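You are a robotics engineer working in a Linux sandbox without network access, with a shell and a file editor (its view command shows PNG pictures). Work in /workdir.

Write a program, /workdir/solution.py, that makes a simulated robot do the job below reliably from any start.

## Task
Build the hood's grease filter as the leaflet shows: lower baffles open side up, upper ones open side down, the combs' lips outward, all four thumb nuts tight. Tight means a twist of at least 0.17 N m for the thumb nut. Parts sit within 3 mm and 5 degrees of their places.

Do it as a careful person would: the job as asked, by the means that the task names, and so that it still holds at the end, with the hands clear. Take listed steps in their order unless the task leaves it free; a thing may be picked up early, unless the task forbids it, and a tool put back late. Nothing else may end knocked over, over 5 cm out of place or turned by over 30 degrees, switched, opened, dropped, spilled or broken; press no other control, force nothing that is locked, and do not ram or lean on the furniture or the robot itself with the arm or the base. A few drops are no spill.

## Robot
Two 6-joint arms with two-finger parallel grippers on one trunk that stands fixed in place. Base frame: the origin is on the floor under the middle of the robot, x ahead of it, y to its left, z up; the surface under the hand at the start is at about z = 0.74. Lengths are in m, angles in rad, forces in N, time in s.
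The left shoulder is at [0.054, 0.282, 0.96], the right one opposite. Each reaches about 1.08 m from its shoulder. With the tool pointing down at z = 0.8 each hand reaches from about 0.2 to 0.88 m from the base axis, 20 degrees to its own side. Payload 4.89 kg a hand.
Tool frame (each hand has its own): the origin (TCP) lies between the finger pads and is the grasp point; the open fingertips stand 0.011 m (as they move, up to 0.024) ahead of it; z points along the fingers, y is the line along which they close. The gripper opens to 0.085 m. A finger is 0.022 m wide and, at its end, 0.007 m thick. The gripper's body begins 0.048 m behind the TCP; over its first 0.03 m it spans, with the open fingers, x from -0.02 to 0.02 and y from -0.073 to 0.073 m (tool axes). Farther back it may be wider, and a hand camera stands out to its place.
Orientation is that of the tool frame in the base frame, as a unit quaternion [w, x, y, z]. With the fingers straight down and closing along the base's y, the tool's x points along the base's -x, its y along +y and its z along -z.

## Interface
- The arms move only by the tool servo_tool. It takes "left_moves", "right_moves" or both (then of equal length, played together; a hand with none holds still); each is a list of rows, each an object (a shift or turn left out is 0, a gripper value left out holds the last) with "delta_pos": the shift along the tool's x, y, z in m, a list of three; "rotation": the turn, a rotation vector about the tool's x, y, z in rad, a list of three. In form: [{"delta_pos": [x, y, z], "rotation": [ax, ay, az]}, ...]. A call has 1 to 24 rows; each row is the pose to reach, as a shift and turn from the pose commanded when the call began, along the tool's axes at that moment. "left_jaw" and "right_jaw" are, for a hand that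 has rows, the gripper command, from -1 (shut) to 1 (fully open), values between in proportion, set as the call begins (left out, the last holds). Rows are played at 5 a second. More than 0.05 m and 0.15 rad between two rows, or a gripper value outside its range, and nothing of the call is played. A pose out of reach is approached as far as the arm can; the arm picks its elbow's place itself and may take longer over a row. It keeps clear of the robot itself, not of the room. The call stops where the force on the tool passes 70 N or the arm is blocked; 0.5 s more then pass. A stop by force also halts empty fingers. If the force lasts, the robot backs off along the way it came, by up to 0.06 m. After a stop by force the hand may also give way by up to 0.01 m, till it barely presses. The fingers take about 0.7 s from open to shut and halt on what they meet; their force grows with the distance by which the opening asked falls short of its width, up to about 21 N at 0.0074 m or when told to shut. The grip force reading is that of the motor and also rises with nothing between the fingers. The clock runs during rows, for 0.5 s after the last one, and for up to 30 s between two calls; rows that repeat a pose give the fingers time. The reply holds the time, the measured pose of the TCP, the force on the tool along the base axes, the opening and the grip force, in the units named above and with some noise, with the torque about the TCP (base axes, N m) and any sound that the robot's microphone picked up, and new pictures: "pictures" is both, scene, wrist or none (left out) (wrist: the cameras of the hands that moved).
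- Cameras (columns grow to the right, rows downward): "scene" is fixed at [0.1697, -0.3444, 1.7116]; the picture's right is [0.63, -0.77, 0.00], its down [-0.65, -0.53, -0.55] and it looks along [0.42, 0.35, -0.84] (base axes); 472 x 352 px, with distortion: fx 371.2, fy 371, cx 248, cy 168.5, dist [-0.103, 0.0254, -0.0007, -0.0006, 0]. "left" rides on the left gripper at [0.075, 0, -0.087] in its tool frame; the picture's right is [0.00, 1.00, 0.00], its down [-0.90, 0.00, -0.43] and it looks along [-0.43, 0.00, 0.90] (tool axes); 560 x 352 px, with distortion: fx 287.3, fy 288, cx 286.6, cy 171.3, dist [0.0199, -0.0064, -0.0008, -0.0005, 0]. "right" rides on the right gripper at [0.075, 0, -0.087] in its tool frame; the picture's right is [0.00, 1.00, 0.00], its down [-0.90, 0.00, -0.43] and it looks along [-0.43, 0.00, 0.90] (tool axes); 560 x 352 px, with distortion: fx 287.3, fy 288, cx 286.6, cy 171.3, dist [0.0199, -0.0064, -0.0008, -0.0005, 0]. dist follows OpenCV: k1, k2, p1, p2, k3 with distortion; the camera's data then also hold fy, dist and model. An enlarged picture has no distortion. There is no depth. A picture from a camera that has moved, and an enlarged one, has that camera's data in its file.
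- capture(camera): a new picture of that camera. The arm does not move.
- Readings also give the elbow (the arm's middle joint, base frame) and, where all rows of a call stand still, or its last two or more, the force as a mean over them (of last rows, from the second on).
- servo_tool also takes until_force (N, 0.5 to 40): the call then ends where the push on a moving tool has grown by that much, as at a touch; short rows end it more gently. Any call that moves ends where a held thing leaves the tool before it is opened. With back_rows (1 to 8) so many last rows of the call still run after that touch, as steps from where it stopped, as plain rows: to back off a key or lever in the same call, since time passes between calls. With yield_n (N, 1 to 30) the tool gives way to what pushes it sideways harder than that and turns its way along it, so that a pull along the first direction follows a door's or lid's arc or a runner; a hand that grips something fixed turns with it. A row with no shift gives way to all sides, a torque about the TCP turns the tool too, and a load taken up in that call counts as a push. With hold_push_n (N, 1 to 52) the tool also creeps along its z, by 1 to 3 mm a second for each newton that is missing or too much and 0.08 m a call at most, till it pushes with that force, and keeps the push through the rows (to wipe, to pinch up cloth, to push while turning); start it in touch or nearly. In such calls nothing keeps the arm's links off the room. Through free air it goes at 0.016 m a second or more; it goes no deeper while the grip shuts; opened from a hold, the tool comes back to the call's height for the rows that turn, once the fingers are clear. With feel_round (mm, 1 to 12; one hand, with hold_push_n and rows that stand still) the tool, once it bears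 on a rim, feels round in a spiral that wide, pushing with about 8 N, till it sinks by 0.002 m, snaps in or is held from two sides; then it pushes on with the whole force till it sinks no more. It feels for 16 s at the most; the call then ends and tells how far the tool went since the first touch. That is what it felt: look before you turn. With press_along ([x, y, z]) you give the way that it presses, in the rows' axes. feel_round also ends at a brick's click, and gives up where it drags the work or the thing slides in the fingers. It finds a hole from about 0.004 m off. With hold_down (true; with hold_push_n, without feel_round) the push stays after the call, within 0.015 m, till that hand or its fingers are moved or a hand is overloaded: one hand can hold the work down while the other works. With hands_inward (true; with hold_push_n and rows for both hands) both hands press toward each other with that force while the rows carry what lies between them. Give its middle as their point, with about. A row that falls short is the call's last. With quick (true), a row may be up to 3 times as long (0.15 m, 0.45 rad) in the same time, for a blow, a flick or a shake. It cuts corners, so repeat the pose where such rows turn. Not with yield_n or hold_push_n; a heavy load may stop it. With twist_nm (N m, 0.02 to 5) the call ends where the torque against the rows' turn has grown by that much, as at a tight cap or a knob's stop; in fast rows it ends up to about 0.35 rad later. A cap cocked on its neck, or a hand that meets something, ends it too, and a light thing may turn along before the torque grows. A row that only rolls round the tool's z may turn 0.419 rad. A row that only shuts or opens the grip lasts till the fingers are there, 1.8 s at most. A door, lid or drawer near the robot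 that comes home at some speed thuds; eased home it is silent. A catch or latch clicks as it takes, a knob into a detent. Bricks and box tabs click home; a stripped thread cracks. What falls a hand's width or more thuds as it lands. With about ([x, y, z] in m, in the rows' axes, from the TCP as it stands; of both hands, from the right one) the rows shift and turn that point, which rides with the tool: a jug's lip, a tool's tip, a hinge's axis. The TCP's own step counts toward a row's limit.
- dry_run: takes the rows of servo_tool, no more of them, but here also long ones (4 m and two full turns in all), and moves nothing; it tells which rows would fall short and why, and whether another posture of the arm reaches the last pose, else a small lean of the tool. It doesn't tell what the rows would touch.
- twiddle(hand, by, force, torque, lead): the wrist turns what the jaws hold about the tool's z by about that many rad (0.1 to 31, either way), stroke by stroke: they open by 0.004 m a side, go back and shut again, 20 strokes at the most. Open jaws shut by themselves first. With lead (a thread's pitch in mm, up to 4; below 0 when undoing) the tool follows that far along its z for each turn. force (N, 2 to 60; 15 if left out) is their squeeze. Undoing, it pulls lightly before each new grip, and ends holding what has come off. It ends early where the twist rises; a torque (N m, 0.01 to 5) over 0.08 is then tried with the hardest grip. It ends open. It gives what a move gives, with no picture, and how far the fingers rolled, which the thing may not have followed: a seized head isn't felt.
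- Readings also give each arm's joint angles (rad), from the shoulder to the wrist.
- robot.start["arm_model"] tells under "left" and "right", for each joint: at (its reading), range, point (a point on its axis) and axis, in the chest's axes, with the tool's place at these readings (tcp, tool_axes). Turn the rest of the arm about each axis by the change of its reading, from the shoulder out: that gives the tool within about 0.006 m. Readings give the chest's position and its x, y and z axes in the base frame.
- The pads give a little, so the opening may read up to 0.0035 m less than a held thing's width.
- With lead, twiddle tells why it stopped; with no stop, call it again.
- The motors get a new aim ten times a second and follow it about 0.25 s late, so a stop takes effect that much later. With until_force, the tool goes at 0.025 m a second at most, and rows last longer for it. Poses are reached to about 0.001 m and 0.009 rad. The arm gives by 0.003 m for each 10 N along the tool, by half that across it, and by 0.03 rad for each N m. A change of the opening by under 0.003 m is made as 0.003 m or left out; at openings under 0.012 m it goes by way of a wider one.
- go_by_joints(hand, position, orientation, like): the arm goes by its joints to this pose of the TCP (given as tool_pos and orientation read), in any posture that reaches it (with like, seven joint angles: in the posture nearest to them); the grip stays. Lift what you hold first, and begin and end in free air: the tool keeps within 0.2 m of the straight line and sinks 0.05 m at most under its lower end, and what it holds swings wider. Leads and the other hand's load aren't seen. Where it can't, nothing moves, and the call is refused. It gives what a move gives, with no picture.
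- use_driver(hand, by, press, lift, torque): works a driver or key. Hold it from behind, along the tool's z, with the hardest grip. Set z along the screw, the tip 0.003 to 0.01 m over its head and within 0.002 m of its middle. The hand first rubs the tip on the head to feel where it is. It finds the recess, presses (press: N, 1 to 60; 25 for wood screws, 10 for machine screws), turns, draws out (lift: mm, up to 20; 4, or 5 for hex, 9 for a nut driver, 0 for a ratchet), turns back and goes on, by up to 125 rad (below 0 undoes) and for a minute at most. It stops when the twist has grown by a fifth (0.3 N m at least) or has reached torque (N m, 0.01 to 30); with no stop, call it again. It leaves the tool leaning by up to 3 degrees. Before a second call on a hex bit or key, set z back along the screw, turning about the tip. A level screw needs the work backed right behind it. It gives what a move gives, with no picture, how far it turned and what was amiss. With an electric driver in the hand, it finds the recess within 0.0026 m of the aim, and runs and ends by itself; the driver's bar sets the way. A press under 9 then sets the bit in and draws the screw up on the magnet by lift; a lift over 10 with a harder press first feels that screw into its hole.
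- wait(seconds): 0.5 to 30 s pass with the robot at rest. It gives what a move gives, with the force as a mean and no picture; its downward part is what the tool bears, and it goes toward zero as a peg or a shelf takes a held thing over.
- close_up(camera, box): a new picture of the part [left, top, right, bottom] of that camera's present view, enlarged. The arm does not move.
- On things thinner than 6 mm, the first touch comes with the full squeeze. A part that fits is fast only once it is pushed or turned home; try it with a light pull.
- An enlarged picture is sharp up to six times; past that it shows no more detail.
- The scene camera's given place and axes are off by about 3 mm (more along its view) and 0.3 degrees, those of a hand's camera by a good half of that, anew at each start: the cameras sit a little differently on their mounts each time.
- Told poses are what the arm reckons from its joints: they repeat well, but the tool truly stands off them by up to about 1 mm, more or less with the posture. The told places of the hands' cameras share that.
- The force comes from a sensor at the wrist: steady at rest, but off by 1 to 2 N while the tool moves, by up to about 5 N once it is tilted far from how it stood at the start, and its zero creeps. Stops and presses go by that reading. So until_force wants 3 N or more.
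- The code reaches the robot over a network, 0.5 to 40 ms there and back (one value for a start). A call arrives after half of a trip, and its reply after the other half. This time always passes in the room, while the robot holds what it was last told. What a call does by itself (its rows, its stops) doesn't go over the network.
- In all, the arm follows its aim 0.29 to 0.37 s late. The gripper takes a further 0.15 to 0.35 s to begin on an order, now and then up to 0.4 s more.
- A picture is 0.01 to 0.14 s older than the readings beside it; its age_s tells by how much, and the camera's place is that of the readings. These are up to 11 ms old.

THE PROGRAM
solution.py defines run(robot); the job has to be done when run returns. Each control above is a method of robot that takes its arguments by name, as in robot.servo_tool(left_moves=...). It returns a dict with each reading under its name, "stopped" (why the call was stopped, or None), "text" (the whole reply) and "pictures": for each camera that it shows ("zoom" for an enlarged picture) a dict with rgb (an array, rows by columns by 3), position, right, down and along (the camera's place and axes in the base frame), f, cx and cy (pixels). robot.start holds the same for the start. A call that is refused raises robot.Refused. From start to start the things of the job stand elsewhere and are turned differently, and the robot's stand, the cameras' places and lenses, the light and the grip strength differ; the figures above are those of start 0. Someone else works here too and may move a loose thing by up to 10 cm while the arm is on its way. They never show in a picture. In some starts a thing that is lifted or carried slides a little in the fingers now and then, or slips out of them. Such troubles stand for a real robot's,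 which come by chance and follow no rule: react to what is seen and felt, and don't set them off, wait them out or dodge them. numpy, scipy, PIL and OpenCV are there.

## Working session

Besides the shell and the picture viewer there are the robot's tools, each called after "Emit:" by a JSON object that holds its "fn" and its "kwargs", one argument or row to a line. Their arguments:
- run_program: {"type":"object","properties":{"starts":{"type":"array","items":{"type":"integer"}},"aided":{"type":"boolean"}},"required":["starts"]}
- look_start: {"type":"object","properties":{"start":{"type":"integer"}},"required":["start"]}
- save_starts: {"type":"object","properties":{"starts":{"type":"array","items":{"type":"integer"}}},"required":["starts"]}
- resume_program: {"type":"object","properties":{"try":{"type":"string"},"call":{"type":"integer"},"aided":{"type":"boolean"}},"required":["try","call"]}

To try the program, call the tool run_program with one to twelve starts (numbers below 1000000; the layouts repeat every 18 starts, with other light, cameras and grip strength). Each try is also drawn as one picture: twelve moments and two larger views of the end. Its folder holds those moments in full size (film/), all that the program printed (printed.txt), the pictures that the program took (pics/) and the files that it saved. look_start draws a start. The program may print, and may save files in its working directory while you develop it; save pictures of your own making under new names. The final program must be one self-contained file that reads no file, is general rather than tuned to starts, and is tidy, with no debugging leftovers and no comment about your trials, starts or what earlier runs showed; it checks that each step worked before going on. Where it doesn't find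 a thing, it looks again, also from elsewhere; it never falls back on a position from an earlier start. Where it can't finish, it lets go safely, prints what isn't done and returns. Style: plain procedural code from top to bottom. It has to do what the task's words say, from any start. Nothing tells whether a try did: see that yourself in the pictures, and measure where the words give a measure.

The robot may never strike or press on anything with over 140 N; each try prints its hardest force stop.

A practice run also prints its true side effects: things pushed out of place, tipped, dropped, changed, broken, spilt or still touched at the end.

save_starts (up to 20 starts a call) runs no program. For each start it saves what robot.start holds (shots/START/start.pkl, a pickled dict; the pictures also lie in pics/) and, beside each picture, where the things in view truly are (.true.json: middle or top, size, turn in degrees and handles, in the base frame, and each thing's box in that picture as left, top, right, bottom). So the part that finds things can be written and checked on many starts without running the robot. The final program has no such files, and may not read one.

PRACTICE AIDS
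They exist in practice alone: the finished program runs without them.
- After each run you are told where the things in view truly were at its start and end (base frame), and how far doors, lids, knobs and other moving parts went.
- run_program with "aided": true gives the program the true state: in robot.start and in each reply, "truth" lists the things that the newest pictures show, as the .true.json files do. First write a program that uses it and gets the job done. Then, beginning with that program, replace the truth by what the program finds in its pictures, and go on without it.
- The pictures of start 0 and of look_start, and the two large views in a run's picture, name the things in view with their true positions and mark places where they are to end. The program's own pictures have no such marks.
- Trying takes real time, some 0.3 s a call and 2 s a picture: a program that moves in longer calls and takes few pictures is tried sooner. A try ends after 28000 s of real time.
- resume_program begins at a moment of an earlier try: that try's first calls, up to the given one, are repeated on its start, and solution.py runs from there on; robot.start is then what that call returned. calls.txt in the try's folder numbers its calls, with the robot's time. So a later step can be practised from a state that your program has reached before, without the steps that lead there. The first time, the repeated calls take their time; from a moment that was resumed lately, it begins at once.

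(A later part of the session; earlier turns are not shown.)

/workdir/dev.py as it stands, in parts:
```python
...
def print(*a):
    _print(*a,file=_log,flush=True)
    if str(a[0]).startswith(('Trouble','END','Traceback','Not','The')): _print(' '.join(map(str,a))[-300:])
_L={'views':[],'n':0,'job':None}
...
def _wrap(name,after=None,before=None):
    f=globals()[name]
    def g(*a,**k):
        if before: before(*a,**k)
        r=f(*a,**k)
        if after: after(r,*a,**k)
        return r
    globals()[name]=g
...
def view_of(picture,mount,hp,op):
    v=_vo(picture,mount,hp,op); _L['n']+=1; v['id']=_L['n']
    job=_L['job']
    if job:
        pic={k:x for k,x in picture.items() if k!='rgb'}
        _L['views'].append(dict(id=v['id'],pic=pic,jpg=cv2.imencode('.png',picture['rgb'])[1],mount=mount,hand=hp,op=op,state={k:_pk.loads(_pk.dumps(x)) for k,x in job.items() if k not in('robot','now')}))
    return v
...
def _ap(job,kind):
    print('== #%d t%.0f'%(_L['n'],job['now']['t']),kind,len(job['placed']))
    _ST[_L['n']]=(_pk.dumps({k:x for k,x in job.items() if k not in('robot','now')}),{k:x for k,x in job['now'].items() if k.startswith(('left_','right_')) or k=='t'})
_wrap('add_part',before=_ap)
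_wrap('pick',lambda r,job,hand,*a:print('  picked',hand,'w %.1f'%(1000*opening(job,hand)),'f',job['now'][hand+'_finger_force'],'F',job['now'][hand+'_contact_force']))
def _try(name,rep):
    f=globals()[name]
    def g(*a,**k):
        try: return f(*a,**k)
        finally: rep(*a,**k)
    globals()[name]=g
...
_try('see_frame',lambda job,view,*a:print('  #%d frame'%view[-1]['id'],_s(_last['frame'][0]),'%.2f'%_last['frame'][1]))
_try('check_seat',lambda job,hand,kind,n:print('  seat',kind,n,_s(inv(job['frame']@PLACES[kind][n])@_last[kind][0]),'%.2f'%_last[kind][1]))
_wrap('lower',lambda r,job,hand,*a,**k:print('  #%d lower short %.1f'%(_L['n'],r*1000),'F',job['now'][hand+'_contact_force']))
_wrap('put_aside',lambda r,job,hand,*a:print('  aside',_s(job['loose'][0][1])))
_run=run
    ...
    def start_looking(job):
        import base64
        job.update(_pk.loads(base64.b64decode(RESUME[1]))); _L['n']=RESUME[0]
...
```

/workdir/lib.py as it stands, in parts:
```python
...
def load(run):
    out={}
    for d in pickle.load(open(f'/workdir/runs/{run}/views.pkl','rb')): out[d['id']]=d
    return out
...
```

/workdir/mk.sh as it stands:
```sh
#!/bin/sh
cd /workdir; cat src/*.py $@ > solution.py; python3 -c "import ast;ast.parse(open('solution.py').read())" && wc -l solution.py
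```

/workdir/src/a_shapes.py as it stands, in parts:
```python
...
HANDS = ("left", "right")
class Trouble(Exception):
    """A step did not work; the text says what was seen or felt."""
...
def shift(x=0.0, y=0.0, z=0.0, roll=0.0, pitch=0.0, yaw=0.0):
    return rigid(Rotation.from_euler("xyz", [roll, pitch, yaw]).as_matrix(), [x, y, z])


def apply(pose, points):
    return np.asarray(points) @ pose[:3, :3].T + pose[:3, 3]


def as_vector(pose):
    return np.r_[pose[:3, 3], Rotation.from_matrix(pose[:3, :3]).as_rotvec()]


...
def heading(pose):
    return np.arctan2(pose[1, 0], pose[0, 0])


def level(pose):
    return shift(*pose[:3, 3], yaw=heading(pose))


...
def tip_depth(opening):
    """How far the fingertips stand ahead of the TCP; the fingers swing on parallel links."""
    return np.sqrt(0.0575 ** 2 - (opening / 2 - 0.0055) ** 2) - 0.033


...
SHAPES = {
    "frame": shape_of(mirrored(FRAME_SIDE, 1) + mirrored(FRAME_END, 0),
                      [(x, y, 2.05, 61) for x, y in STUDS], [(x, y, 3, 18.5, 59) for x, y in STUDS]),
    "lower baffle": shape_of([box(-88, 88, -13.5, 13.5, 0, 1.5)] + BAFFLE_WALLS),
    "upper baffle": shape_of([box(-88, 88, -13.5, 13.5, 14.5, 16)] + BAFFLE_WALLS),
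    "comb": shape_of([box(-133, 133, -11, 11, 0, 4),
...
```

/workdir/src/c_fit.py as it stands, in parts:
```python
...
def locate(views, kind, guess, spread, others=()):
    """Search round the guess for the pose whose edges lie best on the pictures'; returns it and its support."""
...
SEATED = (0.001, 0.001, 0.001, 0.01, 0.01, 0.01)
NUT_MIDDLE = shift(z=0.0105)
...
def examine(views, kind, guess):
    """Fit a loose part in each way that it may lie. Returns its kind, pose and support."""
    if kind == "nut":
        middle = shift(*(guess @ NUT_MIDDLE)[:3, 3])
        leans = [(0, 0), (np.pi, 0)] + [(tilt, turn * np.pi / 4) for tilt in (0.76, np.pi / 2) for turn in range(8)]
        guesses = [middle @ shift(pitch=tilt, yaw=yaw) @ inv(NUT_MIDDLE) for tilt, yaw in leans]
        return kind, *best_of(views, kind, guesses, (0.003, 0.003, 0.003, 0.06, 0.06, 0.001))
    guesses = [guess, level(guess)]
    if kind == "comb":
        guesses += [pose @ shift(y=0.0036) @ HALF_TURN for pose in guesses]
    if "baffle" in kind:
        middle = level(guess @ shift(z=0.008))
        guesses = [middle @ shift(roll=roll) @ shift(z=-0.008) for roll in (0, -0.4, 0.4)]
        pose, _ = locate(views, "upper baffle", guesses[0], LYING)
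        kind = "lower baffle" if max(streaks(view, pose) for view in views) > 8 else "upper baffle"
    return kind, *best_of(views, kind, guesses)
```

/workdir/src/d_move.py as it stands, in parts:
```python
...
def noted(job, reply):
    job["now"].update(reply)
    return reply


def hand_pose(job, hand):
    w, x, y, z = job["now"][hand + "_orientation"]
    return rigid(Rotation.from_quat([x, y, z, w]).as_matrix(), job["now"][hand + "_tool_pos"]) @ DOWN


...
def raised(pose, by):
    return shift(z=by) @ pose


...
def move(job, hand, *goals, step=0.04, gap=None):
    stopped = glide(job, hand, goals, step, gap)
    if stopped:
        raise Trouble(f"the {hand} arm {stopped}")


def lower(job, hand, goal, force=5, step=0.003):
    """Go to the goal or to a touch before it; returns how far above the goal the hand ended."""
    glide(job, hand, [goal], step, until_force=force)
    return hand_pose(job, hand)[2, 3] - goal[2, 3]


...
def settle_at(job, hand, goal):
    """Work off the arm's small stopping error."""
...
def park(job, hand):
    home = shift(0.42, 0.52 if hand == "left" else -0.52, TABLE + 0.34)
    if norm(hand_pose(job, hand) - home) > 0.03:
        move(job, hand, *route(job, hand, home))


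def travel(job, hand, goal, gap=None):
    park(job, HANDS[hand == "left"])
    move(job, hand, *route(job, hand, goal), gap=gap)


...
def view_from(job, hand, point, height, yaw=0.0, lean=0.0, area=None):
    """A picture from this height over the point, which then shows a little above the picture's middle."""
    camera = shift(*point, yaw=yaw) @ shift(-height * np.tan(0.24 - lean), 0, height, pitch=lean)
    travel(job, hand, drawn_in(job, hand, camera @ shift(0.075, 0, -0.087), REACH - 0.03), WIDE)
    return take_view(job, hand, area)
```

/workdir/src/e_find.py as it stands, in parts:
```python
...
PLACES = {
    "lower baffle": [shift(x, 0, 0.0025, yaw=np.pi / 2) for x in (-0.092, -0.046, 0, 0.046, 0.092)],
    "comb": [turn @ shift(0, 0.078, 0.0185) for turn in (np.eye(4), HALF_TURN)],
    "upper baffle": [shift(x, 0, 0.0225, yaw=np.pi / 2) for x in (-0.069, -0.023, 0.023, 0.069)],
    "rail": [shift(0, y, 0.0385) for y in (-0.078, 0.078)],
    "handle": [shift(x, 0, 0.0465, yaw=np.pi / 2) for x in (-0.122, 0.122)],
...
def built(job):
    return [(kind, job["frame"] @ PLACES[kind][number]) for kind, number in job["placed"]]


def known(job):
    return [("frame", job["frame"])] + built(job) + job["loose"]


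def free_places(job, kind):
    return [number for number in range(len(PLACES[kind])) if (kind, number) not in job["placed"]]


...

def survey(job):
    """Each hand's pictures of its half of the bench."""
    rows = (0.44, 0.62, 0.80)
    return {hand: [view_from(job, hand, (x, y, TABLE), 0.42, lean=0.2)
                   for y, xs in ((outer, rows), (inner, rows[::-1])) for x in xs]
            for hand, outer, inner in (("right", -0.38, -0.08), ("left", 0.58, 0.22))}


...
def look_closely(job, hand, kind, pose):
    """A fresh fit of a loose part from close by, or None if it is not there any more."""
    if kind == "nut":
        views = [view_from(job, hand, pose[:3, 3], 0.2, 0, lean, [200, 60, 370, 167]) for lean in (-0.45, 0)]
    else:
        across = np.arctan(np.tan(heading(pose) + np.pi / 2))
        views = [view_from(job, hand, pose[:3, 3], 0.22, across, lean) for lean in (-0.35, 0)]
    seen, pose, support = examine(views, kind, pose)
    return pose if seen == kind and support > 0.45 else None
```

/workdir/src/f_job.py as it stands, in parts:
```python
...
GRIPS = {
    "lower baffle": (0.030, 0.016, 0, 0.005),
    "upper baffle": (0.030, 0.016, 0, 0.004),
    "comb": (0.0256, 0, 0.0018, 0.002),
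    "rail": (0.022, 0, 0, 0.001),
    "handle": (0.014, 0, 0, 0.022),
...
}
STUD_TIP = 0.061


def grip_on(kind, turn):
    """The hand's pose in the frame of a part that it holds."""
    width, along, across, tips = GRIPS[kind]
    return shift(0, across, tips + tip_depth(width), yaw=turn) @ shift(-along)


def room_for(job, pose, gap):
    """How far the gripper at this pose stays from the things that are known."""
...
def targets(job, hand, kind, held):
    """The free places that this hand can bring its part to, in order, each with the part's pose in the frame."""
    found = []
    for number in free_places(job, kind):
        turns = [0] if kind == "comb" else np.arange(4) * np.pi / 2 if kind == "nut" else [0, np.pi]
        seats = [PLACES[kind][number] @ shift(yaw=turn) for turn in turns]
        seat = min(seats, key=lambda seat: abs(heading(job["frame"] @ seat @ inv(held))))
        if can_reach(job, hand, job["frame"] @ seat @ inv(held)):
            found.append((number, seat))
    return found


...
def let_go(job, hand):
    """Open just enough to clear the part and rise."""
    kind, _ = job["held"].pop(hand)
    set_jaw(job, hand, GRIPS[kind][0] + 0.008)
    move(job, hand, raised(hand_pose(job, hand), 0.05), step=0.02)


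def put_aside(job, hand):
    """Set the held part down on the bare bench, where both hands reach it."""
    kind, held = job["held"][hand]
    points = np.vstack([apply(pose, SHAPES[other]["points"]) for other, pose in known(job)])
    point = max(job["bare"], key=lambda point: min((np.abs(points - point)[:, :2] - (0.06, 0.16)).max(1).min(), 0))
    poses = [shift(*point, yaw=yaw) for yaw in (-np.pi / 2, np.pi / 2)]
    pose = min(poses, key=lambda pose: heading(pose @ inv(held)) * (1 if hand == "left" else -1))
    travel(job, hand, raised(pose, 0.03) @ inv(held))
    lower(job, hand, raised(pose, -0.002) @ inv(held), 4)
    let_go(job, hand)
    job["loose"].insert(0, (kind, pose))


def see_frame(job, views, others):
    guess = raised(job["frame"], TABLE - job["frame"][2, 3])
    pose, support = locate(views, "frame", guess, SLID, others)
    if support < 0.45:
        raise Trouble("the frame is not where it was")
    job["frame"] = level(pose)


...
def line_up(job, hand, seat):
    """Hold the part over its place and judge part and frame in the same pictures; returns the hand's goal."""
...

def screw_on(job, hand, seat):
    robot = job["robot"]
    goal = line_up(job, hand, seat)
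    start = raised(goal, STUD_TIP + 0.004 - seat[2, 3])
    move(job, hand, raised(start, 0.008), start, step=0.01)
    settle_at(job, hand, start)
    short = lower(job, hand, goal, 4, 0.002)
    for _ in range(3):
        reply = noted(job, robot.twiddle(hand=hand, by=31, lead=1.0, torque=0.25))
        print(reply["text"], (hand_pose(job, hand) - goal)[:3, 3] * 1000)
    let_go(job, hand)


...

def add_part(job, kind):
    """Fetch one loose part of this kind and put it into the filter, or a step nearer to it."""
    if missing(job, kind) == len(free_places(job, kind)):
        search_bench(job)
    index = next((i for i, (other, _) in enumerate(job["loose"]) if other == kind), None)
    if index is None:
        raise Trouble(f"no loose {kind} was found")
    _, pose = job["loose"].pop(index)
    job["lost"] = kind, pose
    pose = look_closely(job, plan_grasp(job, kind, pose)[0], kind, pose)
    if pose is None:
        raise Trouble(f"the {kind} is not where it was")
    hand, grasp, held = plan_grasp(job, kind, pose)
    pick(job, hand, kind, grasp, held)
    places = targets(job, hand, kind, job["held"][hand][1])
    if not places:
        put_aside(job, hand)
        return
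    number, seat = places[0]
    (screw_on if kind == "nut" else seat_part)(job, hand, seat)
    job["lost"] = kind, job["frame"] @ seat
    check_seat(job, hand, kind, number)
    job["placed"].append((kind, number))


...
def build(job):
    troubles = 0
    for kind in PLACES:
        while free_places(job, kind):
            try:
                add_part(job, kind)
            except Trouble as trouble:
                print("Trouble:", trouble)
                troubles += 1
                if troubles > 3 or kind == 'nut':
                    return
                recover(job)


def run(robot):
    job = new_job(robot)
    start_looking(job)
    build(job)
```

Emit:
{"fn": "resume_program", "kwargs": {
  "try": "013_start3",
  "call": 477,
  "aided": true
}}

```text
start 3: the program ran to its end; ended at 1160 s after 48 calls; force stops 0; side effects: none; picture: runs/016_start3/film.png
truly, at the start (base frame, m): grease filter frame middle [0.58, 0.084, 0.771], turned -8.0 degrees; baffle middle [0.577, 0.599, 0.748], turned 130.0 degrees; baffle middle [0.665, 0.456, 0.756], turned -90.0 degrees; baffle middle [0.648, 0.393, 0.756], turned 84.0 degrees; baffle middle [0.665, 0.336, 0.756], turned -90.0 degrees; baffle middle [0.639, 0.268, 0.756], turned 85.0 degrees; baffle middle [0.665, -0.167, 0.756], turned 90.0 degrees; baffle middle [0.665, -0.229, 0.756], turned 90.0 degrees; baffle middle [0.665, -0.291, 0.756], turned 90.0 degrees; baffle middle [0.665, -0.353, 0.756], turned 90.0 degrees; spacer comb middle [0.798, 0.396, 0.766], turned 90.0 degrees; clamp rail middle [0.807, 0.081, 0.76], turned -90.0 degrees; filter handle middle [0.665, -0.412, 0.767], turned 0.0 degrees; spacer comb middle [0.86, 0.396, 0.766], turned -90.0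 degrees; clamp rail middle [0.863, 0.081, 0.76], turned -90.0 degrees; filter handle middle [0.557, -0.469, 0.766], turned -175.0 degrees
truly, at the end (base frame, m): grease filter frame middle [0.58, 0.084, 0.771], turned -8.0 degrees; baffle middle [0.535, 0.09, 0.751], turned 172.0 degrees; baffle middle [0.58, 0.084, 0.751], turned -8.0 degrees; baffle middle [0.626, 0.078, 0.751], turned 172.0 degrees; baffle middle [0.671, 0.071, 0.751], turned -8.0 degrees; baffle middle [0.489, 0.096, 0.751], turned 172.0 degrees; baffle middle [0.648, 0.074, 0.771], turned 172.0 degrees; baffle middle [0.557, 0.088, 0.771], turned 172.0 degrees; baffle middle [0.603, 0.081, 0.771], turned 172.0 degrees; baffle middle [0.511, 0.093, 0.771], turned 172.0 degrees; spacer comb middle [0.591, 0.163, 0.769], turned -8.0 degrees; clamp rail middle [0.59, 0.161, 0.784], turned -8.0 degrees; filter handle middle [0.7, 0.066, 0.807], turned 82.0 degrees; spacer comb middle [0.568, 0.005, 0.769], turned 172.0 degrees; clamp rail middle [0.569, 0.006, 0.784], turned -8.0 degrees; filter handle middle [0.458, 0.102, 0.807], turned -98.0 degrees
'foot_top_z': [0.792, 0.808]}
-0.03 -0.060 [-0.18, -0.06, -0.03] None [] {'centre': [0.711, 0.144, 0.8], 'yaw': -168.0, 'tilt': 0, 'foot_top_z': [0.792, 0.808]}
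-0.1 -0.163 [-0.01, -0.02, -0.01] None [] {'centre': [0.711, 0.144, 0.8], 'yaw': -167.0, 'tilt': 0, 'foot_top_z': [0.792, 0.808]}
-0.14 -0.300 [-0.1, -0.03, 0.05] None [] {'centre': [0.711, 0.144, 0.8], 'yaw': -167.0, 'tilt': 0, 'foot_top_z': [0.792, 0.808]}
-0.14 -0.434 [-0.13, 0.02, -0.12] None [] {'centre': [0.711, 0.144, 0.8], 'yaw': -164.0, 'tilt': 0, 'foot_top_z': [0.792, 0.808]}
-0.14 -0.574 [0.01, 0.09, -0.11] None [] {'centre': [0.711, 0.144, 0.8], 'yaw': -156.0, 'tilt': 0, 'foot_top_z': [0.792, 0.808]}
0.14 -0.443 [-0.07, -0.06, 0.19] None [] {'centre': [0.711, 0.144, 0.8], 'yaw': -160.0, 'tilt': 0, 'foot_top_z': [0.792, 0.808]}
0.14 -0.304 [0.03, 0.01, 0.2] None [] {'centre': [0.711, 0.144, 0.8], 'yaw': -166.0, 'tilt': 0, 'foot_top_z': [0.792, 0.808]}
0.1 -0.201 [0.05, 0.12, 0.14] None [] {'centre': [0.711, 0.144, 0.8], 'yaw': -167.0, 'tilt': 0, 'foot_top_z': [0.792, 0.808]}
0.07 -0.134 [-0.07, -0.13, 0.14] None [] {'centre': [0.711, 0.144, 0.8], 'yaw': -167.0, 'tilt': 0, 'foot_top_z': [0.792, 0.808]}
0.07 -0.058 [-0.04, -0.02, 0.11] None [] {'centre': [0.711, 0.144, 0.8], 'yaw': -167.0, 'tilt': 0, 'foot_top_z': [0.792, 0.808]}
0.05 -0.015 [-0.08, -0.1, 0.12] None [] {'centre': [0.711, 0.144, 0.8], 'yaw': -167.0, 'tilt': 0, 'foot_top_z': [0.792, 0.808]}
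0.05 0.041 [0.03, 0.07, 0.07] None [] {'centre': [0.711, 0.144, 0.8], 'yaw': -167.0, 'tilt': 0, 'foot_top_z': [0.792, 0.808]}
0.05 0.090 [0.06, -0.02, 0.09] None [] {'centre': [0.711, 0.144, 0.8], 'yaw': -167.0, 'tilt': 0, 'foot_top_z': [0.792, 0.808]}
0.05 0.137 [-0.14, -0.1, 0.0] None [] {'centre': [0.711, 0.144, 0.8], 'yaw': -167.0, 'tilt': 0, 'foot_top_z': [0.792, 0.808]}
0.05 0.194 [-0.08, -0.06, -0.04] None [] {'centre': [0.711, 0.144, 0.8], 'yaw': -167.0, 'tilt': 0, 'foot_top_z': [0.792, 0.808]}
0.05 0.240 [0.01, -0.01, 0.02] None [] {'centre': [0.711, 0.144, 0.8], 'yaw': -167.0, 'tilt': 0, 'foot_top_z': [0.792, 0.808]}
0.1 0.335 [-0.22, -0.04, 0.24] None [] {'centre': [0.711, 0.144, 0.8], 'yaw': -168.0, 'tilt': 0, 'foot_top_z': [0.792, 0.808]}
0.1 0.437 [-0.11, -0.05, 0.2] None [] {'centre': [0.711, 0.144, 0.8], 'yaw': -168.0, 'tilt': 0, 'foot_top_z': [0.792, 0.808]}
0.1 0.535 [-0.16, -0.06, 0.17] None [] {'centre': [0.711, 0.144, 0.8], 'yaw': -168.0, 'tilt': 0, 'foot_top_z': [0.792, 0.808]}
END calls 525 placed 16 t 1160 real 76
```

```bash
cd /workdir; head -3 runs/016_start3/printed.txt | cut -c1-200; python3 - <<'EOF'
import json,glob
for s in (1,15):
    for f in glob.glob(f'shots/{s}/pics/000_scene.true.json'):
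        for t in json.load(open(f))['things']:
            if 'nut' in t['name']: print(s,t['centre'],t['yaw'],t['tilt'],t['foot_top_z'])
import pickle
st=pickle.load(open('shots/0/start.pkl','rb'))
print(st['arm_model']['left']['range'])
EOF
python3 - <<'EOF'
import re
p='/workdir/src/f_job.py'; s=open(p).read()
s=s.replace('''    if kind == "nut":
        options = [(shift(*pose[:3, 3], yaw=yaw) @ grip_on(kind, 0), inv(grip_on(kind, 0)))
''','''    if kind == "nut" and not upright(pose):
        head, axis = (pose @ NUT_MIDDLE)[:3, 3], pose[:3, 2]
        tilt, toward = np.arccos(axis[2]), np.arctan2(axis[1], axis[0]) if axis[2] > -0.9 else np.pi
        pose = shift(*head, pitch=tilt, yaw=toward) @ inv(NUT_MIDDLE)
        back = shift(z=tip_depth(GRIPS[kind][0]) - 0.001 - 0.004 * np.sin(tilt))
        hands = [shift(*head, pitch=LEANS[0], yaw=toward + turn) @ back for turn in (np.pi, 0)]
        return [(grasp, inv(grasp) @ pose) for grasp in hands]
    if kind == "nut":
        options = [(shift(*pose[:3, 3], yaw=yaw) @ grip_on(kind, 0), inv(grip_on(kind, 0)))
''')
s=s.replace('''STUD_TIP = 0.061

''','''STUD_TIP = 0.061
# How far the hand may lean near the bench: with its camera below it, and with its camera above it.
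LEANS = (-0.26, 1.08)
TWIST = 0.24


def upright(pose):
    return pose[2, 2] > 0.85

''')
s=s.replace('''    for number in free_places(job, kind):
        turns''','''    for number in free_places(job, kind) if upright(held) else []:
        turns''')
a=s.index('def put_aside'); b=s.index('def see_frame')
s=s[:a]+'''def put_aside(job, hand):
    """Set the held part down on the bare bench, where both hands reach it; a nut is stood up as far as it goes."""
    kind, held = job["held"][hand]
    side = 1 if hand == "left" else -1
    if kind == "nut":
        pose = shift(pitch=np.clip(np.arctan2(-held[0, 2] + 1e-6, held[2, 2]), *LEANS), yaw=side * np.pi / 2) @ held
    else:
        pose = shift(yaw=-side * np.pi / 2) @ held
    points = np.vstack([apply(other_pose, SHAPES[other]["points"]) for other, other_pose in known(job)])
    point = max(job["bare"], key=lambda point: min((np.abs(points - point)[:, :2] - (0.06, 0.16)).max(1).min(), 0))
    pose[:3, 3] = 0
    pose[:3, 3] = point - (0, 0, apply(pose, SHAPES[kind]["points"])[:, 2].min())
    travel(job, hand, raised(pose, 0.03) @ inv(held))
    lower(job, hand, raised(pose, -0.002) @ inv(held), 4)
    let_go(job, hand)
    job["loose"].insert(0, (kind, pose))


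'''+s[b:]
a=s.index('def screw_on'); b=s.index('def add_part')
s=s[:a]+'''def tighten(job, hand):
    """Turn the nut between the fingers till it is tight; returns by how much, or raises if it never gets so."""
    turned = 0.0
    while turned < 70:
        reply = noted(job, job["robot"].twiddle(hand=hand, by=31, lead=1.0, torque=TWIST))
        turned += max(abs(reply["fingers rolled"]), 1)
        if reply["stopped"]:
            break
    if "torque asked" not in (reply["stopped"] or ""):
        raise Trouble(f"the nut did not get tight: {reply['stopped'] or 'it turns on and on'}")
    return turned


def screw_on(job, hand, seat):
    for _ in range(3):
        goal = line_up(job, hand, seat)
        start = raised(goal, STUD_TIP + 0.004 - seat[2, 3])
        move(job, hand, raised(start, 0.008), start, step=0.01)
        settle_at(job, hand, start)
        if 0.002 < lower(job, hand, goal, 4, 0.002) < 0.0085:
            job["held"].pop(hand)
            job["lost"] = "nut", job["frame"] @ seat
            tighten(job, hand)
            move(job, hand, raised(hand_pose(job, hand), 0.05), step=0.02)
            return
        move(job, hand, raised(start, 0.016), step=0.01)
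    raise Trouble("the nut did not go onto its stud")


def overview(job, hand):
    """A picture of the whole filter, kept to tell later what has changed."""
    view = view_from(job, hand, job["frame"][:3, 3], 0.28, crosswise(job["frame"]))
    job["overview"] = hand, view
    return view


def is_seated(job, views, kind, number):
    place = job["frame"] @ PLACES[kind][number]
    pose, support = locate(views, kind, place, SEATED, built(job))
    error = as_vector(inv(place) @ pose)
    return support > 0.45 and norm(error[:3]) < 0.003 and norm(error[3:]) < 0.07


def check_seat(job, hand, kind, number):
    view = overview(job, hand)
    see_frame(job, [view], built(job) + [(kind, job["frame"] @ PLACES[kind][number])])
    if not is_seated(job, [view], kind, number):
        raise Trouble(f"the {kind} does not show in its place")


'''+s[b:]
s=s.replace('''                if troubles > 3 or kind == 'nut':
                    return''','''                if troubles > 5:
                    return''')
s=s.replace('''    start_looking(job)
    build(job)''','''    start_looking(job)
    overview(job, "left")
    build(job)
    for hand in HANDS:
        park(job, hand)''')
open(p,'w').write(s)
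p='/workdir/src/e_find.py'; s=open(p).read()
s=s.replace('''        across = np.arctan(np.tan(heading(pose) + np.pi / 2))
        views = [view_from(job, hand, pose[:3, 3], 0.22, across, lean) for lean in (-0.35, 0)]''','''        views = [view_from(job, hand, pose[:3, 3], 0.22, crosswise(pose), lean) for lean in (-0.35, 0)]''')
s=s.replace('''def survey(job):''','''def crosswise(pose):
    """The hand's heading at which the thing lies across its camera's picture."""
    return np.arctan(np.tan(heading(pose) + np.pi / 2))


def survey(job):''')
open(p,'w').write(s)
p='/workdir/src/c_fit.py'; s=open(p).read()
s=s.replace("(0.003, 0.003, 0.003, 0.06, 0.06, 0.001)","(0.004, 0.004, 0.004, 0.1, 0.1, 0.001)")
open(p,'w').write(s)
p='/workdir/dev.py'; s=open(p).read()
s=s.replace("if k not in('robot','now')","if k not in('robot','now','overview')")
s=s.replace("_ST[_L['n']]=(_pk.dumps({k:x for k,x in job.items() if k not in('robot','now','overview')})","_ST[_L['n']]=(_pk.dumps(dict({k:x for k,x in job.items() if k not in('robot','now','overview')},overview_id=(job['overview'][0],job['overview'][1]['id']) if 'overview' in job else None))")
s=s.replace("_try('check_seat',lambda job,hand,kind,n:","_try('is_seated',lambda job,v,kind,n:")
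s=s.replace("_wrap('put_aside'","_wrap('tighten',lambda r,job,hand:print('  #%d tight after %.1f'%(_L['n'],r),'z %.1f'%(1000*hand_pose(job,hand)[2,3])))\n_wrap('put_aside'")
open(p,'w').write(s)
EOF
grep -n "overview" dev.py | cut -c1-150
```

```text
{'centre': [0.711, 0.144, 0.8], 'yaw': -168.0, 'tilt': 0, 'foot_top_z': [0.792, 0.808]}
w 0.0244 [-0.04, 0.05, 0.0] [-1.1, -0.7, 0.0] {'centre': [0.711, 0.144, 0.8], 'yaw': -168.0, 'tilt': 0, 'foot_top_z': [0.792, 0.808]}
-0.03 -0.025 [-0.17, -0.15, -0.04] None [] {'centre': [0.711, 0.144, 0.8], 'yaw': -168.0, 'tilt': 0, 'foot_top_z': [0.792, 0.808]}
[[-2.96706, 2.96706], [-1.65806, 1.95477], [0.0, 0.0], [0.03491, 2.86234], [-1.15192, 4.76475], [-2.96706, 2.96706], [-3.05433, 3.05433]]
33:        _L['views'].append(dict(id=v['id'],pic=pic,jpg=cv2.imencode('.png',picture['rgb'])[1],mount=mount,hand=hp,op=op,state={k:_pk.loads(_pk.dump
52:    _ST[_L['n']]=(_pk.dumps(dict({k:x for k,x in job.items() if k not in('robot','now','overview')},overview_id=(job['overview'][0],job['overview']
82:        _ST[_L['n']]=(_pk.dumps(dict({k:x for k,x in job.items() if k not in('robot','now','overview')},overview_id=(job['overview'][0],job['overvi
```

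```bash
cd /workdir; python3 - <<'EOF'
p='/workdir/src/f_job.py'; s=open(p).read()
s=s.replace("        pose = shift(yaw=-side * np.pi / 2) @ held\n","        pose = level(shift(yaw=-side * np.pi / 2) @ held)\n")
open(p,'w').write(s)
p='/workdir/dev.py'; s=open(p).read()
s=s.replace("_wrap('add_part',before=_ap)","_wrap('add_part',before=_ap)\n_wrap('recover',before=lambda job:_ap(job,'RECOVER'))")
open(p,'w').write(s)
EOF
./mk.sh dev.py
```

```text
1130 solution.py
```

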